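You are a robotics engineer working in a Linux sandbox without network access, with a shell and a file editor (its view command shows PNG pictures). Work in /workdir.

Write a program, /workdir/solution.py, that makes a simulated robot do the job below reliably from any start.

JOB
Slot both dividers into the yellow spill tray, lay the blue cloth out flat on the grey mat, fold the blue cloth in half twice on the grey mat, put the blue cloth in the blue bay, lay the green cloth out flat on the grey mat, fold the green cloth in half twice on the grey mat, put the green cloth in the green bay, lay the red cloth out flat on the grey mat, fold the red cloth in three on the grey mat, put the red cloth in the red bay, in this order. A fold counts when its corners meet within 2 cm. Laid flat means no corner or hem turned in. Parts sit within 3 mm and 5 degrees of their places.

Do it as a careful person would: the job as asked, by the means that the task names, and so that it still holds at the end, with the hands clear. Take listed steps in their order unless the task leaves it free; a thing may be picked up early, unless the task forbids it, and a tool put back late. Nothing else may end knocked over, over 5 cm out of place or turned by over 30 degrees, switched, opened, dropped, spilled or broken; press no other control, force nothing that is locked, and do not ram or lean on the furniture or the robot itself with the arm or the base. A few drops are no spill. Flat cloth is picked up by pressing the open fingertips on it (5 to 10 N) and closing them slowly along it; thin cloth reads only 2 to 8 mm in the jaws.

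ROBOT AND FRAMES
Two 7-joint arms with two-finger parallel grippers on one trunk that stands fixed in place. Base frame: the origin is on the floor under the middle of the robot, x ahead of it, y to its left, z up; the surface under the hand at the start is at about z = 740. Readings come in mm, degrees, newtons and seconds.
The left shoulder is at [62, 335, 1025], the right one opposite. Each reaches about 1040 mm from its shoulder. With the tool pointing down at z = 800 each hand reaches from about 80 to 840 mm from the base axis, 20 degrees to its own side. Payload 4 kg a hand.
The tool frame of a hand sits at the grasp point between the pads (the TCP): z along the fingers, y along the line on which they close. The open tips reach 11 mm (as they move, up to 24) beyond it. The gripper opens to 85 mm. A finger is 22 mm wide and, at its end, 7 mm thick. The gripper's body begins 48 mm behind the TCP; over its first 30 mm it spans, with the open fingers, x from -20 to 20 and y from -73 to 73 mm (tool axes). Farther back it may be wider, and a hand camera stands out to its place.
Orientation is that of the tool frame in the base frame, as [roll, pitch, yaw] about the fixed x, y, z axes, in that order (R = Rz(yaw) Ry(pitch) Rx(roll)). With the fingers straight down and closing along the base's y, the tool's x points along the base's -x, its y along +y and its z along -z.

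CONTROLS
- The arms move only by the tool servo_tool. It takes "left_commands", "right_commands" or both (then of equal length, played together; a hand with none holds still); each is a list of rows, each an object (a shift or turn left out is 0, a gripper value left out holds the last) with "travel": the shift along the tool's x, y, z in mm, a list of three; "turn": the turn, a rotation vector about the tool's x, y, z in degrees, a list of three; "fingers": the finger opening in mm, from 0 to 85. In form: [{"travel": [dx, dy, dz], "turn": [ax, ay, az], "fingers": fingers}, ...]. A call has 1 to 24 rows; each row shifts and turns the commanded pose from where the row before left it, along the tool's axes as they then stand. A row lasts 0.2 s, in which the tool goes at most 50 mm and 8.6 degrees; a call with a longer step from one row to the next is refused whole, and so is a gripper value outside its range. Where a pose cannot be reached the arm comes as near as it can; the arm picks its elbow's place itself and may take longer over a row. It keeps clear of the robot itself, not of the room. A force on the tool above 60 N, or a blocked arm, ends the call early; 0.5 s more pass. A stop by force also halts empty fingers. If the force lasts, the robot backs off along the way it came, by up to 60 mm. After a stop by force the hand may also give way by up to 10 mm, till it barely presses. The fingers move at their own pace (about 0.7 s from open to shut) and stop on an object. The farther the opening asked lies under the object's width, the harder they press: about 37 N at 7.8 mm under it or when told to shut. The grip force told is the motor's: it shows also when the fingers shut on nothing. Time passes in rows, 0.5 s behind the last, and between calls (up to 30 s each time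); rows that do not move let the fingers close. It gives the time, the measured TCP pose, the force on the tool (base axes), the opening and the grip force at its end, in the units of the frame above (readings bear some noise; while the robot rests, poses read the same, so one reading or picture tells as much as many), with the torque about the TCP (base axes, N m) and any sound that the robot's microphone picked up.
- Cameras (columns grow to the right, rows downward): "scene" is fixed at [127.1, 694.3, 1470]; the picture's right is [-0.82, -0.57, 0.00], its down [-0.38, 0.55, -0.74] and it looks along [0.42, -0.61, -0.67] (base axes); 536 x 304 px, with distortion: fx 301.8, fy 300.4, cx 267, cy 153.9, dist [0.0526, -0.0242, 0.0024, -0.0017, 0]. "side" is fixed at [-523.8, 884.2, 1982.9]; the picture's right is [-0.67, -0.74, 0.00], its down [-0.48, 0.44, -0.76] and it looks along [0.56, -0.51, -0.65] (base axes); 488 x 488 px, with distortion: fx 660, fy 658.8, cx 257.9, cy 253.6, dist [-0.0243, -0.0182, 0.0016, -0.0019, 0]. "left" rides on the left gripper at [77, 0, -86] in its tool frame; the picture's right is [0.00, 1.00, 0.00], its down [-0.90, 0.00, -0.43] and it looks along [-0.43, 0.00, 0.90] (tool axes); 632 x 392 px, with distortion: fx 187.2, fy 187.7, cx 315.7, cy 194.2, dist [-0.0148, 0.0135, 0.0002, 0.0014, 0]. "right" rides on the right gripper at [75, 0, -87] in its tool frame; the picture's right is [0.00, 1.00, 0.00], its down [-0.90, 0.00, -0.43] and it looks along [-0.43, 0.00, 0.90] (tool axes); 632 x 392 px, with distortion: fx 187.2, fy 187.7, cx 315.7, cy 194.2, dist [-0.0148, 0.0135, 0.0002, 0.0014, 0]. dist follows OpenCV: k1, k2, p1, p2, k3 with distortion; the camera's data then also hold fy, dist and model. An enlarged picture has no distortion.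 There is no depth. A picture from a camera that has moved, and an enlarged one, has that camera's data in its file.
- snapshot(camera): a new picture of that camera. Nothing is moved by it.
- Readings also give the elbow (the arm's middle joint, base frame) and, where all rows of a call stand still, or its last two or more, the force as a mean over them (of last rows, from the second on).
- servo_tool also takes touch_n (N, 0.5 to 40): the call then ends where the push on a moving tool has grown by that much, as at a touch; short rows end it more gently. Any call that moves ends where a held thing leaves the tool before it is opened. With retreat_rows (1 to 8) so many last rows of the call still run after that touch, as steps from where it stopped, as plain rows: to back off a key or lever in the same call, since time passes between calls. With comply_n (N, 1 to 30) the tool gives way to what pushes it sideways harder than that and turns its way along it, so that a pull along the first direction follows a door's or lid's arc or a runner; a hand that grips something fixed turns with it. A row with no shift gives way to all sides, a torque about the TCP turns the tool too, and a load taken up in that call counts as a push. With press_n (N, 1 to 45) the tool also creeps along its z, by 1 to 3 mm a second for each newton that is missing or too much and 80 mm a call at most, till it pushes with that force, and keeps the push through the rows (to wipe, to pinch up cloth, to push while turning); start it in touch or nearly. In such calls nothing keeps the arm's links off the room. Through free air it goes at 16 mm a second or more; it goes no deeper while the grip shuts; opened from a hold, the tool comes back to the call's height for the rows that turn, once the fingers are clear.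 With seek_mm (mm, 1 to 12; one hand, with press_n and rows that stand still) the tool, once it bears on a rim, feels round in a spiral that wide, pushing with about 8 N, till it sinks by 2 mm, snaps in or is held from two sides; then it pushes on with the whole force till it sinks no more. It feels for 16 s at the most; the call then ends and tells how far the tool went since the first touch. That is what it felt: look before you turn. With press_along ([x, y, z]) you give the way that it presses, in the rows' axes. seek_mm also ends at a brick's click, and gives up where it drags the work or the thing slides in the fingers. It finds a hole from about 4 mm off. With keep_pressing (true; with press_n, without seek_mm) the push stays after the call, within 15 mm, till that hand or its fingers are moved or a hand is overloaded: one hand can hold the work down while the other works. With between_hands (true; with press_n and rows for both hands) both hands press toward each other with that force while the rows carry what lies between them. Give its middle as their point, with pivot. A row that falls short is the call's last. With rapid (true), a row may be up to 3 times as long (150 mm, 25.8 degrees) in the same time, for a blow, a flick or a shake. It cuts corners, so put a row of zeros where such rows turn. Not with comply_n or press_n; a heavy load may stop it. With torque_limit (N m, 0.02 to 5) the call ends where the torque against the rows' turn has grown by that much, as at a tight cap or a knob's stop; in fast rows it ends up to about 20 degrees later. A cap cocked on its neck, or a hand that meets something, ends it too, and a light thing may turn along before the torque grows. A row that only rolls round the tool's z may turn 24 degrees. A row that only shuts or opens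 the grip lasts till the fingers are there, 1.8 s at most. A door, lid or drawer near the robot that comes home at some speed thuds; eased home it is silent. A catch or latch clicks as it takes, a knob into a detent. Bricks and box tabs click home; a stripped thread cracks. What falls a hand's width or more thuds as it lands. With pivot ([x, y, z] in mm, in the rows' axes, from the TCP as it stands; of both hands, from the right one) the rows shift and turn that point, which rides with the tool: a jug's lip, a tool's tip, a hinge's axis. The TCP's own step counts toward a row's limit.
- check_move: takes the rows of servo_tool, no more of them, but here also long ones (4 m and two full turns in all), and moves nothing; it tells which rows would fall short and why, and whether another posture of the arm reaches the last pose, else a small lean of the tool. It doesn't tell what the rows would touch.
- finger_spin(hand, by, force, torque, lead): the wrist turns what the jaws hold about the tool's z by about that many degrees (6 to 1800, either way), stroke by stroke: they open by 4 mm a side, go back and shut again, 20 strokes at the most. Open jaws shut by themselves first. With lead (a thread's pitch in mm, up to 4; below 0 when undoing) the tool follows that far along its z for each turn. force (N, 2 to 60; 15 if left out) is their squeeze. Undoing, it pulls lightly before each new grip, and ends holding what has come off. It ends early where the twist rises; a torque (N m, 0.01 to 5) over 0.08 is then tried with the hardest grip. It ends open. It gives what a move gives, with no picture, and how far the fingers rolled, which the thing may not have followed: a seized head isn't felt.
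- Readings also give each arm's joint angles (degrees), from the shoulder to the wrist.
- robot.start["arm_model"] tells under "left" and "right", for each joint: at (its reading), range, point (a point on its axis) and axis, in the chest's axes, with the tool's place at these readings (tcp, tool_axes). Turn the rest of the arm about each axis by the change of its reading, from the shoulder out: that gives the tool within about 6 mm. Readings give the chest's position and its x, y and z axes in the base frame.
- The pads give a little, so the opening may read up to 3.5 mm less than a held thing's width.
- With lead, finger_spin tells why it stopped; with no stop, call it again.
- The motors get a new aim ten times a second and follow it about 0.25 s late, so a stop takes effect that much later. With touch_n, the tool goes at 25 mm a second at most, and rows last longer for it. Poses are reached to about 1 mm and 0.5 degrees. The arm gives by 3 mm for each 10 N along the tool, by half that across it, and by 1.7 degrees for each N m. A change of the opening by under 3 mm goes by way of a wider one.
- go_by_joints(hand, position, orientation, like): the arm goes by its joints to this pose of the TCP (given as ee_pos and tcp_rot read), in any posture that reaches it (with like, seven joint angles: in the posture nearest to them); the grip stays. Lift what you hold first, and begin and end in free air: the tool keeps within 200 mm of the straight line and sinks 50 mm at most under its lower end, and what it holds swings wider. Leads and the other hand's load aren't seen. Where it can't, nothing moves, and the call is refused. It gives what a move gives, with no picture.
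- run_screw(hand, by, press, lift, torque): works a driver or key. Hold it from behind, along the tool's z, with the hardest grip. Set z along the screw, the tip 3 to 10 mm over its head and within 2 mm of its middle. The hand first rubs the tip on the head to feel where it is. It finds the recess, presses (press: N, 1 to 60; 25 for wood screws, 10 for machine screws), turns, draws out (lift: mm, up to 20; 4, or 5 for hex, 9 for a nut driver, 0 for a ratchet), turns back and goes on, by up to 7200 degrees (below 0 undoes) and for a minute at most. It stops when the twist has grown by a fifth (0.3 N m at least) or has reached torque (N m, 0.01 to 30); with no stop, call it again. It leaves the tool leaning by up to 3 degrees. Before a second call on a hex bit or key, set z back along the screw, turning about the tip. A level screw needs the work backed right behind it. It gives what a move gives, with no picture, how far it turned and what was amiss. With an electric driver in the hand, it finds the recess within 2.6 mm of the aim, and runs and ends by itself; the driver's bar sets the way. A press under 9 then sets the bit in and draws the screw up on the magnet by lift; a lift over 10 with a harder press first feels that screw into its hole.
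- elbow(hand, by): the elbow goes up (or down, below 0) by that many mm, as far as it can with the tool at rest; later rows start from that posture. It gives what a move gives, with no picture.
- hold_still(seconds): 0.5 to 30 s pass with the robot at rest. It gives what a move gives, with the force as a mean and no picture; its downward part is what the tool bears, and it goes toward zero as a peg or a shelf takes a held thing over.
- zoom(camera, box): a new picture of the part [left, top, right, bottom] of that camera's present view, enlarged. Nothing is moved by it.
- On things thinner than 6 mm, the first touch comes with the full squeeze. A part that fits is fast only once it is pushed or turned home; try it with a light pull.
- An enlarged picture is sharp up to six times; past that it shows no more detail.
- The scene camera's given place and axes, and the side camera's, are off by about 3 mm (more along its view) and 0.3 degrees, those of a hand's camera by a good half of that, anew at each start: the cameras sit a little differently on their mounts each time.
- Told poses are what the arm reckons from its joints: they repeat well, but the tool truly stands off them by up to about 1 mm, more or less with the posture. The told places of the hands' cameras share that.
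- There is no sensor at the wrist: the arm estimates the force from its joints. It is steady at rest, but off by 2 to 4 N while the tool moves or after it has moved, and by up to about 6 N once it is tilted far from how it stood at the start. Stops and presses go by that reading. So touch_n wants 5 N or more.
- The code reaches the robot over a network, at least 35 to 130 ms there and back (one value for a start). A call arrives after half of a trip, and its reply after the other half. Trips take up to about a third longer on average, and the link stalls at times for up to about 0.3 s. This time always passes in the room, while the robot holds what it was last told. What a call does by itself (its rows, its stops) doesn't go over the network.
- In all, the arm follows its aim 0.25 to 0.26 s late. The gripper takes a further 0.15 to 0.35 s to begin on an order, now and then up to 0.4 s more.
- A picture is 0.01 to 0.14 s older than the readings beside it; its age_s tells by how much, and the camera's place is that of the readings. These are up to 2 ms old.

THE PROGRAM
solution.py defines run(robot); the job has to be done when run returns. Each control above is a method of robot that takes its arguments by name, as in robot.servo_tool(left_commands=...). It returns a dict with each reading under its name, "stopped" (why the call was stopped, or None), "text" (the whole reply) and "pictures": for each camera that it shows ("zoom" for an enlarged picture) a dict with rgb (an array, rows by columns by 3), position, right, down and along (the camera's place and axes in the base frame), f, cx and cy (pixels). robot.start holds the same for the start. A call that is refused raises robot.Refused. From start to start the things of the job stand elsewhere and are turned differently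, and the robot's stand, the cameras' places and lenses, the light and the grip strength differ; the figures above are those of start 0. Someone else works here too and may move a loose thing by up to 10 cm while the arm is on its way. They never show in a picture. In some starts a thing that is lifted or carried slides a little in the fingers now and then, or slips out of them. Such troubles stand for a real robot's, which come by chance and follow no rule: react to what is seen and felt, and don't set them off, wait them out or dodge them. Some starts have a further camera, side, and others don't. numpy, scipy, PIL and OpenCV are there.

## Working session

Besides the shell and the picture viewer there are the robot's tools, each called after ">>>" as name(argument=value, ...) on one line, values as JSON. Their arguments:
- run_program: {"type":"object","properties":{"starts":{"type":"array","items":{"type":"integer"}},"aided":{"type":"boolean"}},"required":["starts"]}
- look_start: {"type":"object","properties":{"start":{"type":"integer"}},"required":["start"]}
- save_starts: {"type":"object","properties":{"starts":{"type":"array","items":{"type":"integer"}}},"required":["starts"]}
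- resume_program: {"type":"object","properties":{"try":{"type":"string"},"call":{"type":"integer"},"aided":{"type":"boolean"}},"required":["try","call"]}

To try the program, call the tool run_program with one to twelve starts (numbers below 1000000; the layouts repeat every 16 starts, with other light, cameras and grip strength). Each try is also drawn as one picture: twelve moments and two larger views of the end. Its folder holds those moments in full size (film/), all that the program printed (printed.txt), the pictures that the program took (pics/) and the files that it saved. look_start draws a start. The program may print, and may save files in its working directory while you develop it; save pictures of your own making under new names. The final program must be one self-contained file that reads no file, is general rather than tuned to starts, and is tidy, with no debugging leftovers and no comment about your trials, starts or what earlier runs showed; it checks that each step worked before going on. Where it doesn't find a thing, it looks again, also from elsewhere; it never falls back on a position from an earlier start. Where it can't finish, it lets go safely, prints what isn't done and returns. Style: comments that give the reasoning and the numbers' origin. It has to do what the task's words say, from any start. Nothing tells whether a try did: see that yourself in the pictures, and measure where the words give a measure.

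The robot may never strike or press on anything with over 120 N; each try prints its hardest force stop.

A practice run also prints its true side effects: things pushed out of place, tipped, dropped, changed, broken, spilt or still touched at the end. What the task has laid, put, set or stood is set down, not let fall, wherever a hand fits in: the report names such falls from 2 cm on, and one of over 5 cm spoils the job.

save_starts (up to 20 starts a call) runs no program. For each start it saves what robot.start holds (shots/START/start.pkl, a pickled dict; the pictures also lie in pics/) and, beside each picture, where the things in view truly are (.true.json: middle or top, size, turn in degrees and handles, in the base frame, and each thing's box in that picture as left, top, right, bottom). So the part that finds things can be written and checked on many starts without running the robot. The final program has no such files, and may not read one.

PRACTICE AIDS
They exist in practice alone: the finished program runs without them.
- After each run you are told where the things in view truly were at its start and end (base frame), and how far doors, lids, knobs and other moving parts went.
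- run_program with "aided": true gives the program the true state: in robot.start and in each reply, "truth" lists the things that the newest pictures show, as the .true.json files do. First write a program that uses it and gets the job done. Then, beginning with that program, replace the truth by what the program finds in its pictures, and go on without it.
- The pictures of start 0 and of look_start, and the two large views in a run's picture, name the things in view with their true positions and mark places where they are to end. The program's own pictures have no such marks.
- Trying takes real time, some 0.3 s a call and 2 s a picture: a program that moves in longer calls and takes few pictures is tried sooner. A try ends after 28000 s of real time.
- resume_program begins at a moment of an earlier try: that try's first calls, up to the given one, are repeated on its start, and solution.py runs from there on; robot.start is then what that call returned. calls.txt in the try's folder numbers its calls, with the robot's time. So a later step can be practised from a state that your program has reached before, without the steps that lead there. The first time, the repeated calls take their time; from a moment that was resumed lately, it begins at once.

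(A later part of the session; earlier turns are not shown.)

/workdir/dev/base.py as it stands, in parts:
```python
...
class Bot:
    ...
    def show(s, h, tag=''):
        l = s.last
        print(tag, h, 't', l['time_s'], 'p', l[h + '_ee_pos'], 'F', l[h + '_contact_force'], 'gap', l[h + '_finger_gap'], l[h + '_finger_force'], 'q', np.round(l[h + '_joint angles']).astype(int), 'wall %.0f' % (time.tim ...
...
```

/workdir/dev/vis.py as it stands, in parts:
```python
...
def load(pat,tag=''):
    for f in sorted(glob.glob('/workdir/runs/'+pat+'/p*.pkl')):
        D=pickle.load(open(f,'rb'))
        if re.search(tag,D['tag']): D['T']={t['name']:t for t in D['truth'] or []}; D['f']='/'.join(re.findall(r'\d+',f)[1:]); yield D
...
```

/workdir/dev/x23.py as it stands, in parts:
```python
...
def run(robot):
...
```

```bash
cd /workdir; sed -n 255,300p dev/d_cloth.py; cat dev/b_cloth_see.py
```

```text
                line, end = side * spacing * onward, middle + deep / 2 * ahead
                # Half way to the mat, the hem has made half of its swing.
                jobs[h] = grip, [(grip.point, 140, 0), ((centre + start) / 2 + turn_about(UP, swing / 2)[:2, :2] @ (side * chord), hang + 30, turn / 2),
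                                 (start + side * norm(chord) * onward, hang + 30, turn), (start + line + 20 * ahead, hang - 5, turn),
                                 (end + line - 100 * ahead, 50, turn), (end + line - 60 * ahead, 20, turn)
                                 ] + (self.ironing(end + line, ahead, turn, 1) if P['iron_lay'] else self.landing(end + line, ahead, turn, 1, P['lay_slant']))[:1 if crosswise else None]
                grip.slant_cost = 0.15
            choices.append((0.1 * abs(swing) + cost, jobs, (ahead, onward)))
        plan = self.plan(choices)
        if plan and self.pinch(plan[0]):
            jobs, (self.ahead, onward) = plan
            self.carry(jobs, 42, 1, 4)
            if not hem:
                more = self.stretch(jobs, min(spacing + 110, norm(self.size))) - spacing
                # The hand on the tray's side keeps clear of it.
                shift = max(more - 30, 0) / 2 * Y * abs(onward[1])
                jobs = {h: (grip, [(pos + vec(side * more * onward + shift, 0), rot) for pos, rot in poses])
                        for side, (h, (grip, poses)) in zip((-0.5, 0.5), jobs.items())}
            self.carry(jobs, 42, 4, 8)
            self.withdraw(jobs, 36) if crosswise else self.iron(jobs, self.ahead) if P['iron_lay'] else self.set_down(jobs)
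            self.place = self.mat
        return plan is not None

    def hem_length(self, length):
        return self.size[np.abs(self.size - length).argmin()]

    def offers(self, shape, top_only):
        """The ways to take hold that the outline offers, best first: (merit, grips, spacing, hem). With
        top_only both fingers stand on the cloth, so that a hem is parted from what lies under it."""
        found, count = [], len(shape.outline)

        def grip_at(index):
            edge, inward = shape.outline[index % count], shape.inward[index % count]
            return pleat(edge + 21 * inward, inward, 34) if top_only else hem_grip(edge, inward)

        if shape.area > 0.85 * self.size.prod():
            for k in range(4):
                a, b = shape.quad[k], shape.quad[(k + 1) % 4]
                e, hem = unit(b - a), self.hem_length(shape.sides[k] + 6)
                beside = np.abs((shape.outline - a) @ normal(e)) < 5
                flaws = shape.missing[k] + shape.missing[(k + 1) % 4] + abs(shape.sides[k] - hem) + 100 * np.mean(shape.shadow[beside])
                points = [shape.outline[np.linalg.norm(shape.outline - p, axis=1).argmin()] for p in (a + 15 * e, b - 15 * e)]
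                found.append((400 - 4 * flaws, [hem_grip(p, normal(e)) for p in points], norm(points[0] - points[1]), hem))
        # A long straight side is likely a hem if it casts little shadow, ends at a right angle, and hung lowest and so lies hindmost.
        for start, length, angles in shape.straights():
            side = shape.span(start, 0, length)


# ---------------------------------------------------------------- seeing cloth

def tints(rgb):
    """Log colour ratios red/green and blue/green, with the cast of the white and grey surfaces taken out."""
    logs = np.log(cv2.GaussianBlur(rgb.astype(np.float32), (0, 0), 0.7) + 6)
    ratios = np.stack([logs[..., 0] - logs[..., 1], logs[..., 2] - logs[..., 1]], -1)
    plain = (np.abs(ratios) < 0.3).all(-1) & (rgb[..., 1] > 60) & (rgb.max(-1) < 250)
    return ratios - (np.median(ratios[plain], axis=0) if plain.sum() > 100 else 0)


def colour_strength(rgb, colour):
    """How strongly each pixel shows the colour: near 0 on table and mat, near 1 on the thing."""
    red, blue = np.moveaxis(tints(rgb), -1, 0)
    if colour == 'blue':
        return np.minimum((blue - red) / 1.1, np.minimum(-red / 0.45, blue / 0.25))
    if colour == 'green':
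        return np.minimum(-red / 0.6, -blue / 0.35)
    if colour == 'red':
        return np.minimum(red / 0.85, (red + 2 * blue) / 0.6)
    return np.minimum(-blue / 0.8, (red + 0.3) / 0.3) * (red < -blue)


def resample(points, spacing):
    closed = np.vstack([points, points[:1]])
    run = vec(0, np.cumsum(np.linalg.norm(np.diff(closed, axis=0), axis=1)))
    at = np.linspace(0, run[-1], max(int(run[-1] / spacing), 8), endpoint=False)
    return np.stack([np.interp(at, run, closed[:, k]) for k in (0, 1)], -1)


def fit_line(points):
    """Middle, direction (first point to last) and greatest deviation of the best line."""
    middle = points.mean(0)
    direction = np.linalg.svd(points - middle, full_matrices=False)[2][0]
    direction = direction * np.sign(direction @ (points[-1] - points[0]) + 1e-9)
    return middle, direction, np.abs((points - middle) @ normal(direction)).max()


def crossing(p, u, q, v):
    return p + u * ((q - p) @ normal(v)) / (u @ normal(v) + 1e-12)


class Shape:
    """A cloth's outline on the table: points 1 mm apart, counter-clockwise seen from above."""

    def __init__(self, plan, mask, mat):
        self.plan, self.mask = plan, mask
        contour = max(cv2.findContours(mask.astype(np.uint8), cv2.RETR_EXTERNAL, cv2.CHAIN_APPROX_NONE)[0], key=len)
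        points = ndimage.gaussian_filter1d(plan.to_mm(contour[:, 0]), 1.2, axis=0, mode='wrap')
        area = cv2.contourArea(points.astype(np.float32), True)
        self.outline = resample(points if area > 0 else points[::-1], 1.)
        self.area = abs(area)
        self.centre = plan.xy[mask].mean(0)
        tangent = np.roll(self.outline, -6, 0) - np.roll(self.outline, 6, 0)
        self.inward = np.stack([-tangent[:, 1], tangent[:, 0]], -1) / (np.linalg.norm(tangent, axis=1)[:, None] + 1e-9)
        self.shadow = self._shadow(mat)
        self.whole = plan.seen[ndimage.binary_dilation(mask, iterations=3)].all()
        self.corners = self._corners()
        self.quad = self._quad()
        self.sides = np.linalg.norm(np.roll(self.quad, -1, 0) - self.quad, axis=1)
        self.missing = np.linalg.norm(self.outline - self.quad[:, None], axis=2).min(1)

    def brightness(self, grid):
        return sample(self.plan.pic, np.dstack([grid, np.full(grid.shape[:2], self.plan.z)]))[0].astype(float).sum(-1) + 1

    def _shadow(self, mat):
        """How much darker the ground is just beside the outline than 15 mm out. A single layer
        lying flat casts next to no shadow; a fold stands some mm high and does."""
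        off_mat = (np.abs(self.plan.xy - mat[:2]) - MAT / 2).max(-1)
        grey = self.plan.rgb.astype(float).sum(-1) + 1
        free = self.plan.seen & (ndimage.distance_transform_edt(~self.mask) * self.plan.cell > 12)
        inside, outside = (grey[free & (np.abs(off_mat - d) < 4)] for d in (-9, 9))
        darker = np.median(inside) / np.median(outside) if min(len(inside), len(outside)) > 200 else 1.
        grid = self.outline[:, None] - vec(2.5, 3.5, 4.5, 14, 16, 18)[:, None] * self.inward[:, None]
        off_mat = (np.abs(grid - mat[:2]) - MAT / 2).max(-1)
        grey = self.brightness(grid) / np.where(off_mat < 0, darker, 1)
        shadow = 1 - grey[:, :3].mean(1) / np.median(grey[:, 3:], axis=1)
        # At the mat's border the ground's own brightness is in doubt.
        shadow[(np.abs(off_mat[:, [1, 4]]) < 4).any(1)] = 0.04
        return ndimage.median_filter(shadow, 21, mode='wrap')

    def span(self, index, start, end):
        return np.arange(index + start, index + end, np.sign(end - start)) % len(self.outline)

    def bend(self, reach):
        before, after = self.outline - np.roll(self.outline, reach, 0), np.roll(self.outline, -reach, 0) - self.outline
        return np.degrees(np.arctan2(before[:, 0] * after[:, 1] - before[:, 1] * after[:, 0], (before * after).sum(1)))

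    def _corners(self):
        """The outline's convex corners. The cloth's own are sharp right angles that cast no shadow;
        where a fold meets a hem, one side has a shadow or the angle is another."""
        bend = self.bend(8)
        turning = bend + self.bend(4)
        found = []
        for i in np.flatnonzero((turning == ndimage.maximum_filter1d(turning, 21, mode='wrap')) & (bend > 28)):
            (p, u, _), (q, v, _) = (fit_line(self.outline[self.span(i, 3 * w, 22 * w)]) for w in (-1, 1))
            tip = crossing(p, u, q, v)
            if norm(tip - self.outline[i]) > 12:
                tip = self.outline[i]
            angle = np.degrees(np.arccos(np.clip(u @ v, -1, 1)))
            blunt = np.linalg.norm(self.outline[self.span(i, -6, 7)] - tip, axis=1).min()
            shadow = max(self.shadow[(i + 17 * w) % len(bend)] for w in (-1, 1))
            hems = {}
            for w in (-1, 1):
                way = self.span(i, 12 * w, 330 * w)
                ends = (np.abs(bend[way]) > 24) | (self.shadow[way] > 0.16)
                hems[w] = 12 + int(np.argmax(ends) if ends.any() else len(way))
            doubt = max(abs(angle - 91) / 12, shadow / 0.1, blunt / 2.5, 22 / min(hems.values()))
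            found.append(dict(index=i, tip=tip, sides={-1: u, 1: v}, angle=angle, hems=hems, doubt=doubt))
        return found

    def straights(self):
        """The nearly straight stretches of the outline, as (first index, length, the inner angles at both ends)."""
        count, found = len(self.outline), []
        for start, end in itertools.permutations([c['index'] for c in self.corners], 2):
            length = (end - start) % count
            if 130 < length < count / 2:
                _, direction, bow = fit_line(self.outline[self.span(start, 12, length - 12)])
                beyond = (self.outline[(start - 45) % count] - self.outline[start], self.outline[(end + 45) % count] - self.outline[end])
                if bow < 9 and norm(self.outline[end] - self.outline[start]) > length - 14:
                    found.append((start, length, [abs(wrap(heading(v) - heading(w * direction))) for v, w in zip(beyond, (1, -1))]))
        return found

    def _quad(self):
        """The four-sided figure that the middle parts of the outline's sides span, counter-clockwise."""
        quad = cv2.boxPoints(cv2.minAreaRect(self.outline.astype(np.float32))).astype(float)
        quad = quad if cv2.contourArea(quad.astype(np.float32), True) > 0 else quad[::-1]
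        lines = []
        for a, b in zip(quad, np.roll(quad, -1, 0)):
            run, depth = (self.outline - a) @ unit(b - a) / norm(b - a), (self.outline - a) @ normal(unit(b - a))
            points = self.outline[(np.abs(run - 0.5) < 0.38) & (depth < 30) & (self.inward @ normal(unit(b - a)) > 0.7)]
            if len(points) < 20:
                return quad
            line = cv2.fitLine(points.astype(np.float32), cv2.DIST_HUBER, 1., 0.01, 0.01)[:, 0].astype(float)
            lines.append((line[2:], line[:2]))
        return np.array([crossing(*lines[k - 1], *lines[k]) for k in range(4)])

    def edge(self, direction):
        """The quad's corners, beginning with the two of the side that faces this way."""
        return np.roll(self.quad, -int(np.argmax((self.quad + np.roll(self.quad, -1, 0)) @ direction)), 0)

    def middle_of_edge(self, direction):
        """The middle of the outline's side that faces this way, and its counter-clockwise direction."""
        a, b = self.edge(direction)[:2]
        middle, e = (a + b) / 2, unit(b - a)
        run, depth = (self.outline - middle) @ e, (self.outline - middle) @ normal(e)
        near = (np.abs(run) < 38) & (np.abs(depth) < 30)
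        return middle + normal(e) * (np.median(depth[near]) if near.any() else 0), e

    def extent(self, direction):
        """How far the outline spans along the side that faces this way, and square to it."""
        a, b = self.edge(direction)[:2]
        return np.ptp(self.outline @ np.column_stack([unit(b - a), normal(unit(b - a))]), axis=0)


def find_cloth(pic, colour, centre, mat, keep_out=None):
    """The largest patch of the colour round the centre, or None. keep_out masks places by their xy."""
    plan = Plan(pic, centre[:2] - 300, centre[:2] + 300, centre[2], 0.5)
    mask = (plan.map(colour_strength(pic['rgb'], colour)) > 0.42) & plan.seen
    if keep_out is not None:
        mask &= ~keep_out(plan.xy)
    mask = cv2.morphologyEx(mask.astype(np.uint8), cv2.MORPH_CLOSE, np.ones((5, 5)))
    labels, count = ndimage.label(ndimage.binary_fill_holes(mask))
    if not count:
        return None
    sizes = np.bincount(labels.ravel())[1:] * plan.cell ** 2
    # Even a tight heap covers a tenth of the cloth's area.
    return Shape(plan, labels == sizes.argmax() + 1, mat) if sizes.max() > 3000 else None
```

```bash
cd /workdir; cat dev/c_room.py; cat dev/xroom.py dev/x23.py dev/x16.py dev/dbg.py dev/xlib.py dev/xdiv.py
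```

```text
# ---------------------------------------------------------------- the workplace

class Room:
    """Where the mat, the tray and its bays are, and how the hands go about above them."""

    def __init__(self, rig):
        self.rig = rig
        self.mat = self.tray = None
        self.labels = {}

    # -- going about

    def park(self, hand):
        """Beside the mat, out of the other hand's way and view."""
        middle = 0 if self.mat is None else self.mat[1]
        return vec(420, middle + (340 if hand == 'left' else -380), TABLE + 220), hand_down(0)

    def travel(self, poses, fingers=None):
        """Go to the poses through free air; a hand with none is parked."""
        rig = self.rig
        poses = {h: poses.get(h) or self.park(h) for h in HANDS}
        ways = {h: [pose] for h, pose in poses.items()}
        # From a straight or overturned wrist, the elbow would swing far out on the way.
        for h in HANDS:
            if rig.reply[h + '_joint angles'][5] < 8:
                rig.move({h: (vec(rig.pos(h)[:2], max(rig.pos(h)[2], TABLE + 180)), None)})
                rig.reset_posture(h, *self.park(h))
        # Hands that are close together part before they turn, and turn before they come together.
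        for end in ({h: (rig.pos(h), rig.rot(h)) for h in HANDS}, poses):
            between = (end['left'][0] - end['right'][0])[:2]
            if norm(between) < 200:
                for h, side in zip(HANDS, (1, -1)):
                    pos, rot = end[h]
                    places = [pos + vec(side * (a * unit(between) + b * Y), 20) for a, b in ((50, 50), (25, 70), (0, 70), (0, 0))]
                    ways[h].insert(-1, (next((p for p in places if rig.reaches(h, p, rot)), pos), rot))
        return rig.move(ways, fingers=fingers)

    def present(self, hand, pose):
        """Bring the hand's camera to a view. The elbows wander as the arms work, and are put back up here."""
        poses = {h: pose if h == hand else self.park(h) for h in HANDS}
        self.travel(poses)
        for h in HANDS:
            if abs(self.rig.reply[h + '_joint angles'][2]) > 25:
                self.rig.reset_posture(h, *poses[h])

    def approach(self, poses, fingers):
        """Come down on the poses from above. Tells whether the hands got there."""
        rig = self.rig
        self.travel({h: (vec(pos[:2], max(pos[2], TABLE + 96)), rot) for h, (pos, rot) in poses.items()}, fingers)
        if any(norm((rig.pos(h) - pos)[:2]) > 8 for h, (pos, _) in poses.items()):
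            return False
        rig.move(poses)
        return all(norm((rig.pos(h) - pos)[:2]) < 8 for h, (pos, _) in poses.items())

    # -- looking about

    def search(self, spot, near):
        """What spot(picture) finds in the wide views over the table, beginning at `near`; one by one."""
        views = [vec(x, y) for x in (420, 600, 790) for y in (-250, 230)]
        for point in [vec(near)] + sorted(views, key=lambda p: norm(p - near)):
            hand = 'left' if point[1] > -60 else 'right'
            try:
                self.present(hand, self.rig.view_pose(hand, vec(point, TABLE), 450, 0))
            except Trouble:
                continue
            found = spot(self.rig.wide_view(hand))
            if found is not None:
                yield found

    def view_mat(self, place, side):
        self.present('left', self.rig.view_pose('left', vec(place[:2], MAT_TOP), 400, side))
        return spot_mat(self.rig.close_up('left', ring(place, 215, MAT_TOP)))

    def find_mat(self):
        """Two opposite views give the mat's true place, and so the error of the camera that is to measure the cloths."""
        rig = self.rig
        for place in self.search(spot_mat, vec(self.tray[0], self.tray[1] + TRAY[1])):
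            first, second = (self.view_mat(place, rig.outward('left', place) + side) for side in (-90, 90))
            if first is not None and second is not None and norm(first - second) < 20:
                self.mat = (first + second)[:2] / 2
                rig.trim['left'] = rig.rot('left').T @ (vec(self.mat, MAT_TOP) - second)
                return
        raise Trouble('the mat is not to be seen')

    def view_tray(self, place, side):
        """A picture of the whole tray from above, and the tray's place by it (None if it isn't there)."""
        rig = self.rig
        self.present('right', rig.view_pose('right', vec(place[:2], RIM), 360, side))
        pic = rig.close_up('right', block(place, vec(TRAY + 24, 0), RIM))
        guess = spot_tray(pic)
        place, share = fit_tray(pic, place if guess is None else guess)
        return pic, place[:3] if share > 0.7 else None

    def find_tray(self):
        """The camera sits a mm or two off its told place, which cancels between two opposite views.
        Returns the last picture and the tray's place as that shows it."""
        known = [] if self.tray is None else [self.tray]
        for place in itertools.chain(known, self.search(spot_tray, known[0][:2] if known else vec(450, -250))):
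            first = self.view_tray(place, -90)[1]
            if first is not None:
                pic, second = self.view_tray(first, 90)
                if second is not None and norm(first - second) < 12:
                    self.tray = (first + second) / 2
                    return pic, second
        raise Trouble('the tray is not to be seen')

    def read_labels(self, pic, seen):
        """Each bay has a label of its colour in its middle."""
        plan = Plan(pic, seen[:2] - TRAY / 2, seen[:2] + TRAY / 2, FLOOR, 1.)
        for colour in CLOTHS:
            points = largest_patch(plan, ndimage.binary_fill_holes(plan.map(colour_strength(pic['rgb'], colour)) > 0.42), 1000)
            if points is None:
                raise Trouble('the %s bay is not to be seen' % colour)
            self.labels[colour] = (points.mean(0) - seen[:2]) @ turn_about(UP, seen[2])[:2, :2]

    def in_tray(self, offset, tray=None):
        tray = self.tray if tray is None else tray
        return tray[:2] + turn_about(UP, tray[2])[:2, :2] @ offset

    def over_tray(self, xy):
        return (np.abs((xy - self.tray[:2]) @ turn_about(UP, self.tray[2])[:2, :2]) < TRAY / 2 + 4).all(-1)

    def survey(self):
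        for h in HANDS:
            self.rig.reset_posture(h, *self.park(h))
        self.read_labels(*self.find_tray())
        self.find_mat()
def state(c, shape=None):
    K = tc(c); log('STATE', TRUTH[c + ' cloth']['lies_open'], TRUTH[c + ' cloth']['top_z'], 'edges', np.linalg.norm(K - np.roll(K, 1, 0), axis=1).round(), 'diag', round(norm(K[0] - K[2])), round(norm(K[1] - K[3])), K.astype(int).tolist())
    if shape: log('SEEN', round(shape.area), shape.sides.round(), shape.missing.round(), shape.quad.round().astype(int).tolist(), 'EXT', shape.extent(X).round())
def op(s):
    TAG[0] = s; log('OP', s)
def make_rig(robot):
    dev_start(robot)
    if robot.start['time_s'] < 0.5: return Rig(robot)
    class S: pass
    s = S(); s.start = pickle.load(open('/workdir/shots/%d/start.pkl' % int(re.findall(r'start(\d+)', os.getcwd())[-1]), 'rb'))
    rig = Rig(s); rig.robot, rig.reply = robot, robot.start
    for f in glob.glob('/workdir/shots/%d/pics/*.true.json' % int(re.findall(r'start(\d+)', os.getcwd())[-1])):
        for t in json.load(open(f))['things']: TRUTH.setdefault(t['name'], t)
    return rig
def variant():
    n = 0
    while True:
        try: os.close(os.open('/tmp/var%d' % n, os.O_CREAT | os.O_EXCL)); return n
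        except FileExistsError: n += 1

SIZES = CLOTHS
def hook(cls, name, before=None, after=None):
    f = getattr(cls, name)
    def g(self, *a, **k):
        if before: before(self, *a, **k)
        r = f(self, *a, **k)
        if after: after(self, r, *a, **k)
        return r
    setattr(cls, name, g)
hook(Cloth, 'look', after=lambda s, r, *a, **k: state(s.colour, r))
hook(Cloth, 'plan', after=lambda s, r, *a: log('PLAN', r and [(h, round(np.degrees(np.arccos(min(-p[0][1][2, 2], 1))))) for h, (g, p) in r[0].items()], r and [round(np.degrees(np.arccos(min(-p[-1][1][2, 2], 1)))) for h, (g, p) in r[0].items()]))
hook(Cloth, 'lay', before=lambda s, g, d, hem: op('lay%d%s%s' % (d, 'W' if hem else '', 'T' if g[0].width == 34 else '')))
hook(Cloth, 'drag_out', before=lambda s, *a: op('single'))
hook(Cloth, 'drape', before=lambda s, ch: op('foldA' if len(ch) > 1 else 'foldB'))
hook(Cloth, 'bare_margin', before=lambda s, *a: op('foldpush'))
hook(Cloth, 'turn_over', before=lambda s, *a: op('foldC'))
hook(Cloth, 'deliver', before=lambda s, *a: op('stow'))
hook(Cloth, 'seen_in_bay', after=lambda s, r: (state(s.colour, r), log('BAY', (tc(s.colour)[:, :2] - TRUTH[s.colour + ' bay']['top'][:2]).astype(int).tolist(), true('spill tray'))))
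hook(Cloth, 'carry', after=lambda s, r, jobs, *a: intool(s.rig, s.colour, list(jobs)))

def peek(rig, name, point=None, radius=150, hands=()):
    """dev pictures: scene zoom round a point, and zooms of the fingertips"""
    old = TAG[0]; TAG[0] = name
    if point is not None:
        cam = SCENE[0]; uv = project(cam, np.vstack([ring(point, radius, point[2] - 40), ring(point, radius * .6, point[2] + 60)]))
        c = (uv.min(0) + uv.max(0)) / 2; hh = max(np.ptp(uv[:, 1]) / 2, np.ptp(uv[:, 0]) / 2 / 1.76); half = vec(hh * 1.76, hh)
        c = np.clip(c, half, vec(cam['rgb'].shape[1::-1]) - half)
        rig.call('zoom', camera='scene', box=np.round(vec(c - half, c + half)).astype(int).tolist())
    for h in hands:
        p = rig.pos(h) + 20 * rig.rot(h)[:, 2]
        rig.close_up(h, np.array([p + 55 * s * a for s in (1, -1) for a in rig.rot(h).T[:2]]))
    TAG[0] = old
SCENE = [None]
_mk = make_rig
def make_rig(robot):
    rig = _mk(robot)
    st = robot.start if robot.start['time_s'] < 0.5 else pickle.load(open('/workdir/shots/%d/start.pkl' % (int(re.findall(r'start(\d+)', os.getcwd())[-1])), 'rb'))
    SCENE[0] = st['pictures']['scene']
    return rig

def profile(rig, room, point, toward, hand='left', radius=75, elev=22, dist=190, tag='prof'):
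    """dev: low view looking along the heading `toward`; fingers below the view"""
    for el in (elev, elev + 8, elev + 16, elev + 24):
        d = vec(np.cos(np.radians(el)) * along(toward), -np.sin(np.radians(el)))
        for up in (0, 10, 20):
            rot = hand_down(toward + 180, 90 - el - 25 + up, toward) if up < 100 else None
            pos = point - dist * d - rot @ rig.mount[hand]['position']
            if rig.reaches(hand, pos, rot) and pos[2] > 775:
                rig.move({hand: [(pos + 80 * UP, rot), (pos, rot)]}, fingers=85)
                old = TAG[0]; TAG[0] = tag
                rig.close_up(hand, np.array([point + s * vec(radius * normal(along(toward)), 15) for s in (1, -1)])); TAG[0] = old
                rig.move({hand: (pos + 100 * UP, None)})
                return
    log('no profile')
def side_pose(rig, hand, point, toward, el=28, dist=300):
    for e in (el, el + 8, el + 16, el + 24):
        d = vec(np.cos(np.radians(e)) * along(toward), -np.sin(np.radians(e)))
        for up in (5, -5, -15):
            for flip in (0, 180):
                rot = hand_down(toward + flip, 90 - e + (up if flip == 0 else -25 - up), toward)
                pos = point - dist * d - rot @ rig.mount[hand]['position']
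                if rig.reaches(hand, pos, rot) and pos[2] > 790: return pos, rot
    raise Trouble('no side pose')
def shot(rig, hand, point, radius, tag):
    old = TAG[0]; TAG[0] = tag
    rig.close_up(hand, np.vstack([ring(point, radius, 741), point + 60 * UP])); TAG[0] = old

CUR = ['blue']
_call2 = Rig.call
def call3(self, control, **kw):
    r = _call2(self, control, **kw)
    if control == 'servo_tool' and CUR[0] and CUR[0] + ' cloth' in TRUTH: log('   K', tc(CUR[0]).astype(int).tolist())
    return r
Rig.call = call3
def profiles(rig, room, s, views, tag):
    """dev: low views of the lying cloth from the left/right"""
    for hand, toward in views:
        pts = s.outline; edge = pts[(pts @ along(toward)).argmin()]
        point = vec(s.centre + along(toward) * ((edge - s.centre) @ along(toward)), 748)
        try: pose = side_pose(rig, hand, point, toward, el=22, dist=280)
        except Trouble: continue
        room.travel({hand: (pose[0] + 60 * UP, pose[1])}, {hand: 85}); rig.move({hand: pose})
        old = TAG[0]; TAG[0] = tag; r = np.ptp(pts @ normal(along(toward))) / 2 + 8
        rig.close_up(hand, np.array([point + k * vec(r * normal(along(toward)), 15) for k in (1, -1)])); TAG[0] = old
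        rig.move({hand: (pose[0] + 100 * UP, None)})
PEEK = ['fold[234]', (1, -5, -2)]
def _pk(s, r, jobs, *a):
    pass
    if re.match(PEEK[0], TAG[0]) and len(a) > 1 and a[1] in PEEK[1]: peek(s.rig, 'ph%d' % a[1], hands=list(jobs))
hook(Cloth, 'carry', after=_pk)
hook(Cloth, 'stretch', after=lambda s, r, jobs, most: log('STRETCH', round(r), round(most), [round(norm(s.rig.force(h))) for h in jobs]))
hook(Cloth, 'pinch', after=lambda s, r, jobs: log('PINCH', [s.rig.gap(h) for h in jobs] if r else 'miss', [round(np.linalg.norm(K0[0][:, :2] - g.point, axis=1).min()) for g, _ in jobs.values()], [int(np.linalg.norm(K0[0][:, :2] - g.point, axis=1).argmin()) for g, _ in jobs.values()]), before=lambda s, jobs: K0.__setitem__(0, tc(s.colour)))
K0 = [None]; LIMIT = [1e9]
def _lim(s, *a):
    if s.rig.reply['time_s'] > LIMIT[0]: raise Trouble('time')
hook(Cloth, 'offers', before=_lim)
hook(Cloth, 'plan', before=lambda s, *a: K0.append(time.process_time()), after=lambda s, *a: (time.process_time() - K0[-1] > 1) and log('SLOWPLAN', time.process_time() - K0[-1]))

hook(Cloth, 'carry', before=lambda s, jobs, *a: len(a) == 2 and a[1] in (-4, -1) and a[0] > 20 and log('REGRIP', [s.rig.gap(h) for h in jobs]))
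hook(Cloth, 'work_jaws', after=lambda s, r, jobs, *a: log('GAPS', [s.rig.gap(h) for h in jobs]))
hook(Cloth, 'withdraw', before=lambda s, jobs, *a: log('ENDGAP', [s.rig.gap(h) for h in jobs]))
PEEK[0] = 'none'
def quick_room(rig):
    room = Room(rig); room.mat = vec(TRUTH['grey mat']['top'][:2]); room.tray = vec(room.mat + (30, -350), 0)
    room.labels = {'blue': vec(-85, 67), 'green': vec(85, 67), 'red': vec(0, -83)}
    for h in HANDS: rig.reset_posture(h, *room.park(h))
    return room
def run(robot):
    rig = make_rig(robot); room = quick_room(rig); CUR[0] = None; n = startno()
    LIMIT[0] = 125; P['shut'] = (10, 5, 15)[n % 3]; log('VAR', P['shut'])
    c = 'blue'
    op('begin ' + c); C = Cloth(rig, room, c); CUR[0] = c; C.place = vec(TRUTH[c + ' cloth']['centre'][:2])
    try:
        s = C.fold_in_four(C.lay_flat())
        if s: profiles(rig, room, s, [('left', -90)], 'side'); C.deliver(C.slide_in(s)); C.seen_in_bay()
    except Trouble as e: log('!! TROUBLE', e)
def run(robot):
    rig = make_rig(robot); room = Room(rig); CUR[0] = None
    try:
        op('survey'); room.survey(); log('DIV trim', rig.trim['left'])
        for d in dividers(rig, room): d.slot_in()
        log('DIV DONE')
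    except Trouble as e: log('DIV TROUBLE', e); print(e); return
    for c in CLOTHS:
        if rig.reply['time_s'] > 800: break
        op('begin ' + c); C = Cloth(rig, room, c); CUR[0] = c
        try: C.put_away()
        except Trouble as e: log('!! TROUBLE', e); print(e); break
    room.travel({})

# ======== DEV ONLY
import pickle, time, os, re, traceback, glob, json
np.set_printoptions(precision=1, suppress=True, linewidth=200)
TRUTH = {}; T0 = time.time(); NPIC = [0]; TAG = ['']
LOG = open('log.txt', 'w')
def log(*a):
    print('%4.0f' % (time.time() - T0), *a, file=LOG, flush=True)
_call = Rig.call
def call(self, control, **kw):
    r = _call(self, control, **kw)
    self.n = getattr(self, 'n', 0) + 1
    for t in r.get('truth') or []: TRUTH[t['name']] = t
    ex = [l for l in r['text'].split('\n') if not l.startswith(('left_', 'right_', 'chest', 'time_s', 'taken', 'stops so')) and 'joints allow' not in l and 'of its own' not in l and 'hardest press' not in l]
    if control in ('zoom', 'snapshot'):
        pic = list(r['pictures'].values())[0]
        pickle.dump(dict(pic=pic, truth=r.get('truth'), tag=TAG[0], reply={k: v for k, v in self.reply.items() if k not in ('pictures', 'text', 'truth')}), open('p%03d.pkl' % self.n, 'wb'))
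        log('#%d' % self.n, control, kw['camera'], TAG[0])
    else:
        hs = [h for h in HANDS if h + '_commands' in kw or kw.get('hand') == h]
        log('#%d' % self.n, 't=%.1f' % r['time_s'], {k: v for k, v in kw.items() if 'commands' not in k and k not in ('position', 'orientation', 'like')} or '', *['%s p=%s F=%s gap=%s q=%s' % (h[0].upper(), self.pos(h), self.force(h), self.gap(h), np.round(r[h + '_joint angles']).astype(int)) for h in hs], ('!! ' + ' | '.join(ex)) if ex else '')
    return r
Rig.call = call
def dev_start(robot):
    if 'arm_model' not in robot.start:
        log('resumed', list(robot.start))
    for t in robot.start.get('truth') or []: TRUTH[t['name']] = t
    log(os.getcwd())
def tc(c): return np.array(TRUTH[c + ' cloth']['own_corners'], float)
def grasp_pose(rig, h, xy, closing, z, prefer=None):
    out = rig.outward(h, xy)
    prefer = out if prefer is None else prefer
    side = prefer + wrap(closing + 90 - prefer, 180)
    for lean in (0, 6, 12, 18, 24, 30):
        rot = hand_down(side, lean, out)
        pos = vec(xy, z) - 24 * rot[:, 2]
        if rig.reaches(h, pos, rot): return pos, rot
    raise Trouble('reach')
def pinch(rig, spec, width=40, force=7, prefer={}, z=741, lean=None):
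    G = {h: grasp_pose(rig, h, xy, c, z, prefer.get(h)) for h, (xy, c) in spec.items()}
    if lean:
        G = {h: (p + 24 * r[:, 2] - 24 * (tipped(*lean) @ r)[:, 2] + [0, 0, 11 * np.sin(np.radians(abs(lean[0])))], tipped(*lean) @ r) for h, (p, r) in G.items()}
    rig.move({h: [(vec(p[:2], max(830, min(rig.pos(h)[2], 880))), r), (p + [0, 0, 2], r)] for h, (p, r) in G.items()}, fingers=width)
    rig.set_fingers(spec, *[width] * 6, press_n=force)
    rig.play({h: [{'fingers': 0., 'travel': [0, 0, .01]}] + [{'travel': [0, 0, .01]}] * 4 for h in spec}, press_n=force)
def look(rig, c, X, half=190, h='left'):
    o = 'right' if h == 'left' else 'left'
    rig.move({h: rig.view_pose(h, X, 400, 0), o: (vec(X[0], X[1] - 280 * (1 if o == 'right' else -1), 930), hand_down(0))}, fingers=85)
    p = rig.close_up(h, ring(X, half, 741)); K = tc(c); log(c, K.tolist(), TRUTH[c + ' cloth']['lies_open'], TRUTH[c + ' cloth']['top_z'], 'edges', np.linalg.norm(K - np.roll(K, 1, 0), axis=1))
    return p
def intool(rig, c, hs):
    K = tc(c)
    log('   corner in tool', *['%s %s' % (h, rig.rot(h).T @ (K[np.argmin(np.linalg.norm(K - rig.pos(h), axis=1))] - rig.pos(h))) for h in hs])
def startno(): return int(re.findall(r'\d+', os.getcwd())[-1])
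def true(name):
    d = TRUTH.get(name)
    return None if d is None else vec(d['centre'], d['yaw'], d['tilt'])
def rel(D):
    t, d = true('spill tray'), true(D.name)
    return 'rel %s yaw %.0f tilt %.0f tray %s' % (vec(d[:2] - t[:2] - D.slot, d[2] - 764), wrap(d[3] - t[3] - 90 - D.turn, 180), d[4], t[[0, 1, 3]])
hook(Room, 'find_tray', after=lambda s, r: log('DIV tray err', s.tray - true('spill tray')[[0, 1, 3]] - [0, 0, 90]))
hook(Room, 'find_mat', after=lambda s, r: log('DIV mat err', s.mat - TRUTH['grey mat']['top'][:2], s.labels))
hook(Divider, 'locate', before=lambda s, *a: op('locate ' + s.name), after=lambda s, r, *a: log('DIV locate err', vec(r[:2] - true(s.name)[:2], wrap(r[2] - true(s.name)[3], 180)), true(s.name)))
hook(Divider, 'still_there', after=lambda s, r, *a: log('DIV there', r, true(s.name)))
hook(Divider, 'take', before=lambda s, *a: op('take'), after=lambda s, r, *a: log('DIV take', r, true(s.name)))
def _g(s, r):
    o = s.rig.pos('right') - s.rig.rot('right') @ s.in_hand[1].T @ s.in_hand[0]
    log('DIV gauge', r, 'hand', s.in_hand[0], 'pitch %.1f' % np.degrees(np.arcsin(s.in_hand[1][2, 0])), 'err', o + 20 * UP - true(s.name)[:3], 'tilt', true(s.name)[4])
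hook(Divider, 'gauge', before=lambda s: op('gauge'), after=_g)
hook(Divider, 'insert', before=lambda s, a: op('insert'), after=lambda s, r, a: log('DIV insert', a, r, rel(s)))
hook(Divider, 'press_home', after=lambda s, r: log('DIV home', r, round(s.rig.pos('right')[2] - 60 - TIP - 784, 1), rel(s)))
hook(Divider, 'seen_in_tray', after=lambda s, r: log('DIV seen', r))
def dividers(rig, room):
    return [Divider(rig, room, 'long divider', 338, (0, -16), 0, 23, 2), Divider(rig, room, 'short divider', 163, (0, 68.5), -90, 0, 0)]
```

```bash
cd /workdir; ls runs | tail -30; cat dev/ops.py dev/tagp.py dev/show.py
```

```text
035_start9
036_start9
037_start9
038_start9
039_start9
040_start9
041_start0
041_start1
041_start10
041_start11
041_start2
041_start3
041_start4
041_start5
041_start6
041_start7
041_start8
041_start9
042_start0
042_start1
042_start10
042_start12
042_start13
042_start2
042_start3
042_start4
042_start5
042_start7
042_start8
042_start9
import sys,re,json,numpy as np
# one line per start, one field per operation
for d in sys.argv[1:]:
    t=open(d+'/log.txt').read(); print('\n==',d.split('/')[-1],re.findall(r't=([\d.]+)',t)[-1:],end=' ')
    for blk in t.split(' OP ')[1:]:
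        name=blk.split('\n')[0]
        if name.startswith(('survey','locate','take','gauge','insert')): continue
        plan=re.findall(r'PLAN (.*)',blk)
        if plan and plan[-1]=="None" and not name.startswith(('fold','stow')) and 'STATE' not in blk: continue
        sq=lambda x: re.sub(r'[\[\] ]','',x)
        gaps=[sq(g)+('@'+sq(k)+':'+sq(dd) if name.startswith(('lay','single')) else '') for g,dd,k in re.findall(r'PINCH (miss|\[.*?\]) (\[.*?\]) (\[.*?\])',blk)]+['s'+x for x in re.findall(r'STRETCH (\d+)',blk)]+['r'+sq(x) for x in re.findall(r'REGRIP (.*)',blk)]
        st=re.findall(r'STATE (\S+) (\S+) .*(\[\[.*\]\])',blk); seen=re.findall(r'SEEN (\d+) (\[.*?\]) (\[.*?\]).*EXT (\[.*?\])',blk)
        pl=''.join(h[0].upper()+n for h,n in re.findall(r"'(\w+)', (\d+)",plan[-1])) or 'NOPLAN' if plan else ''
        out=[name,pl,*gaps,'>']; nums=lambda x: re.sub(r'[\[\].]','',x).split()
        if st:
            K=np.array(json.loads(st[0][2])); out+=[st[0][0]]
            D=np.sort(np.linalg.norm(K[:,None,:2]-K[:,:2],axis=2)[np.triu_indices(4,1)]).round().astype(int); D3=np.sort(np.linalg.norm(K[:,None]-K,axis=2)[np.triu_indices(4,1)]).round().astype(int)
            if float(st[0][0])>.9 or name.startswith(('fold','stow')): out+=['z',*(K[:,2]-741)]
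            if name.startswith(('fold','stow')): out+=['d',*(D[:4] if D[-1]>150 else [D[-1],'3d',D3[-1]])]
            if seen and float(st[0][0])>.85: out+=['|',*nums(seen[0][1]),'m',*nums(seen[0][2])]
            elif seen and name.startswith(('fold','stow')): out+=['| e',*nums(seen[0][3])]
        print('\n  ' if not name.startswith('begin') else '',*out,*['!'+re.sub(r'stopped in row \d+ |the ','',x)[:40] for x in re.findall(r'!! (.*)',blk) if 'held thing' not in x and 'as much as' not in x and 'hardest' not in x],end=';')
print()
import sys,re
# tagp.py regex rundirs -> last zoom of each op matching regex
for d in sys.argv[2:]:
    for blk in open(d+'/log.txt').read().split(' OP ')[1:]:
        if re.match(sys.argv[1],blk) and 'STATE' in blk:
            print(d+'/p%03d.pkl'%int(re.findall(r'#(\d+) zoom',blk.split('STATE')[0])[-1]))
import sys,pickle,glob,os; sys.path.insert(0,'/workdir/dev')
from a_core import *
# usage: show.py cols size files...   (map view: far = up, left = left)
cols,size=int(sys.argv[1]),int(sys.argv[2]); ims=[]
for f in sys.argv[3:]:
    D=pickle.load(open(f,'rb')); p=D['pic']
    if os.environ.get('RAW'):
        im=p['rgb'][...,::-1].copy()
        if p['down'][2]>.7: im=im[::-1,::-1].copy()
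        im=cv2.resize(im,(size,size*392//632),interpolation=cv2.INTER_AREA)
    else:
        H,W=p['rgb'].shape[:2]
        ray=p['along']+p['right']*(W/2-p['cx'])/p['f']+p['down']*(H/2-p['cy'])/p['f']
        t=(741-p['position'][2])/ray[2]; c=p['position']+t*ray; half=float(os.environ.get('HALF',0)) or abs(t)*H/p['f']/2*1.05
        pl=Plan(p,c[:2]-half,c[:2]+half,742,2*half/size)
        im=np.ascontiguousarray((pl.rgb*pl.seen[...,None])[:size,:size].transpose(1,0,2)[::-1,::-1,::-1])
        for t in D.get('truth') or []:
            if 'own_corners' in t:
                for k,X in enumerate(np.array(t['own_corners'],float)):
                    X=p['position']+(X-p['position'])*(742-p['position'][2])/(X[2]-p['position'][2])
                    u=pl.to_px(X); q=(int(size-1-u[1]),int(size-1-u[0]))
                    cv2.circle(im,q,6,(0,255,255),1); cv2.putText(im,str(k),(q[0]+6,q[1]-6),0,.45,(0,255,255),1)
    s=f.split('/')[-2].split('_')[-1][5:]+':'+f.split('/')[-1][1:-4]+' '+str(D.get('tag',''))
    cv2.putText(im,s,(3,14),0,0.45,(0,0,0),3);cv2.putText(im,s,(3,14),0,0.45,(255,255,255),1)
    ims.append(im)
H=max(i.shape[0] for i in ims);W=max(i.shape[1] for i in ims)
m=np.zeros(((len(ims)+cols-1)//cols*H,cols*W,3),np.uint8)
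for k,i in enumerate(ims): m[k//cols*H:k//cols*H+i.shape[0],k%cols*W:k%cols*W+i.shape[1]]=i
cv2.imwrite('/tmp/m.png',m)
```

```bash
cd /workdir; python3 dev/ops.py runs/042_* | grep -v NOPLAN; python3 - <<'E'
import pickle,glob,subprocess,os
fs=[f for f in sorted(glob.glob('/workdir/runs/042_*/p*.pkl')) if pickle.load(open(f,'rb'))['tag']=='side']
print(fs)
subprocess.run(['python3','dev/show.py','2','700']+fs,env=dict(os.environ,RAW='1'))
E
```

```text
== 042_start0 ['131.3']  begin blue  > 0.36;
   lay232 R8L2 2.3,2.3@2,3:22,19 s211 > 0.99 z 1 7 11 14 | 258 253 253 256 m 6 4 2 0;
   foldA R0L0 2.9,2.9 > 0.52 z 4 12 2 1 d 3 4 251 253 | e 262 130;
   foldC R24L3 2.3,8.8 > 0.26 z 3 10 21 1 d 11 3d 22 | e 125 131;
   stow R9 4.4 > 0.25 z 6 12 15 4 d 17 3d 20 | e 127 126;
== 042_start1 ['152.1']  begin blue  > 0.48;
   lay232 R8L2 2.6,2.6@2,3:19,17 s224 > 0.39;
   single L0 miss@0:68 > 0.36;
   single L0 1.9@0:17 > 0.52;
   lay214 L2R2 2.6,1.6@3,0:17,31 s212 > 0.8;
   lay327 R0L0 miss@0,2:114,12 > 0.8;
   lay218 R2L2 2.6,4.5@1,2:21,18 s213 > 0.65 !TROUBLE time;
== 042_start10 ['228.3']  begin blue  > 0.44;
   lay232 R16L2 2.3,2.3@2,3:19,21 s223 > 0.94 z 1 2 1 14 | 245 254 245 248 m 0 2 2 3;
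   lay224W R2L2 2.3,2.3@1,0:19,20 > 0.97 z 13 14 11 1 | 253 256 252 251 m 3 2 2 3;
   lay226W R2L2 2.3,2.3@2,3:16,20 > 0.97 z 2 1 4 5 | 253 256 242 255 m 1 2 5 1;
   lay222W L2R2 2.3,2.3@2,1:20,18 > 0.98 z 13 13 14 12 | 257 254 255 250 m 3 3 1 4;
   foldA R0L0 2.1,3.9 > 0.52 z 1 15 15 1 d 12 22 244 255 | e 267 140;
   foldC L24R3 3.6,2.3 > 0.28 z 13 7 10 1 d 47 3d 48 | e 134 142;
   stow R9 3.9 > 0.27 z 19 4 13 4 d 49 3d 50 | e 134 141;
== 042_start12 ['190.5']  begin blue  > 0.46;
   lay232 R16L2 2.0,2.3@2,3:18,18 s224 > 0.94 z 1 2 5 13 | 234 259 252 251 m 0 3 2 2;
   lay228W R2L2 2.3,3.2@1,0:17,16 > 0.95 z 23 14 11 1 | 251 250 260 245 m 4 2 2 3;
   lay229W R2L2 2.3,2.3@2,3:16,16 > 0.97 z 1 1 6 14 | 255 257 247 258 m 1 2 7 0;
   foldA R0L0 2.0,3.5 > 0.51 z 1 3 5 1 d 11 22 244 255 | e 269 129;
   foldC L24R3 2.9,2.9 > 0.27 z 1 14 26 1 d 33 3d 42 | e 137 134;
   stow R9 6.1 > 0.26 z 4 16 25 4 d 29 3d 36 | e 132 136;
== 042_start13 ['139.0']  begin blue  > 0.31;
   lay232 R8L2 3.1,2.3@2,3:18,21 s150 > 0.17;
   lay116 L8R24 miss@0,1:46,159 > 0.27 !right hand out of reach, approached as f;
   lay232 L2R32 miss@0,2:50,40 > 0.27 !right hand out of reach, approached as f;
   single L0 3.6@1:35 > 0.42;
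   lay232 R2L8 2.3,2.9@0,3:19,19 s220 > 0.92 z 11 9 4 5 | 257 255 255 221 m 1 4 9 4 !TROUBLE time;
== 042_start2 ['170.4']  begin blue  > 0.26;
   lay232 R8L16 2.4,2.0@2,3:19,19 s210 > 0.96 z 2 4 11 13 | 256 258 255 251 m 1 11 2 1;
   lay224W R2L2 2.4,2.4@0,3:17,17 > 1.0 z 11 1 8 12 | 255 259 256 252 m 1 1 4 1;
   foldA R0L0 2.0,2.4 > 0.49 z 21 5 1 1 d 5 7 244 249 | e 261 131;
   foldC L16R3 2.8,2.4 > 0.26 z 20 3 1 21 d 14 3d 25 | e 131 132;
   stow R9 3.2 > 0.25 z 17 7 4 24 d 25 3d 32 | e 127 127;
== 042_start3 ['131.5']  begin blue  > 0.43;
   lay232 R8L2 2.1,2.5@2,3:18,24 s222 > 0.96 z 3 2 6 13 | 254 256 253 249 m 0 4 4 1;
   lay218W L2R8 2.1,6.1@0,3:22,17 > 0.95 z 12 1 2 1 | 257 260 239 251 m 3 7 1 1;
   lay229W L8R2 2.1,8.7@2,3:10,18 > !TROUBLE blue cloth is not to be seen;
== 042_start4 ['142.9']  begin blue  > 0.38;
   lay232 R8L2 2.9,2.3@2,3:21,18 s229 > 0.2;
   single L8 3.6@3:25 > 0.43;
   lay190 L2R2 2.3,2.3@1,2:22,19 s211 > 0.89 | 242 240 244 237 m 5 0 4 4;
   lay211W L16R8 9.1,2.3@0,3:14,21 > 0.93 z 1 1 1 14 | 238 244 250 260 m 4 1 5 3 !TROUBLE time;
== 042_start5 ['126.4']  begin blue  > 0.46;
   lay232 R8L2 2.4,2.0@2,3:21,18 s216 > 0.96 z 2 1 9 13 | 255 252 253 252 m 1 1 4 1;
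   foldA R0L0 4.3,2.0 > 0.51 z 3 5 4 1 d 3 3 253 256 | e 262 132;
   foldC L24R3 3.2,3.2 > 0.28 z 3 4 7 1 d 19 3d 20 | e 136 135;
   stow R9 4.3 > 0.26 z 6 5 13 4 d 24 3d 25 | e 129 130;
== 042_start7 ['101.3']  begin blue  > 0.4;
   lay232 R24L2 2.4,2.4@2,3:24,17 s220 > 0.95 z 3 1 1 11 | 244 255 251 249 m 9 4 2 2;
   lay224W R2L2 2.4,1.9@1,0:24,17 > 0.96 z 12 14 15 1 | 252 256 250 254 m 3 4 1 0;
   foldA R0L0 1.9,1.9 > 0.52 z 4 1 15 1 d 25 33 235 253 | e 277 134;
== 042_start8 ['155.7']  begin blue  > 0.46;
   lay232 R16L2 2.4,2.4@2,3:18,19 s212 > 0.91 z 1 1 2 13 | 259 257 211 259 m 3 11 3 2;
   lay228W R2L2 2.4,2.4@0,3:15,14 > 0.99 z 12 1 11 12 | 255 257 259 255 m 3 0 2 2;
   foldA R0L0 5.2,2.8 > 0.5 z 24 8 1 1 d 2 7 243 245 | e 262 132;
   foldC L24R3 4.4,3.2 > 0.24 z 1 4 1 18 d 12 3d 19 | e 127 132;
   stow R9 11.2 > 0.26 z 4 5 4 22 d 18 3d 24 | e 129 128;
== 042_start9 ['217.3']  begin blue  > 0.41;
   lay232 R16L2 1.8,2.4@2,3:18,18 s224 > 0.91 z 1 2 5 13 | 254 249 231 256 m 2 4 6 3;
   lay226W L2R8 2.4,2.1@0,3:15,13 > 0.93 z 14 1 1 1 | 257 243 255 246 m 1 1 7 2;
   lay227W L2R2 8.4,9.1@2,3:12,15 > 0.85;
   lay221W L8R2 2.4,2.4@1,0:16,16 > 0.98 z 13 13 5 1 | 259 256 259 255 m 2 6 1 3;
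   foldA R0L0 2.8,2.8 > 0.48 z 32 18 11 11 d 7 9 244 247 | e 266 129;
   foldC R16L3 2.4,2.8 > 0.26 z 4 8 5 9 d 23 3d 23 | e 129 132;
   stow R3 9.4 > 0.25 z 7 16 9 10 d 28 3d 28 | e 124 124;
['/workdir/runs/042_start0/p046.pkl', '/workdir/runs/042_start10/p091.pkl', '/workdir/runs/042_start12/p075.pkl', '/workdir/runs/042_start2/p060.pkl', '/workdir/runs/042_start5/p046.pkl', '/workdir/runs/042_start8/p060.pkl', '/workdir/runs/042_start9/p088.pkl']
```

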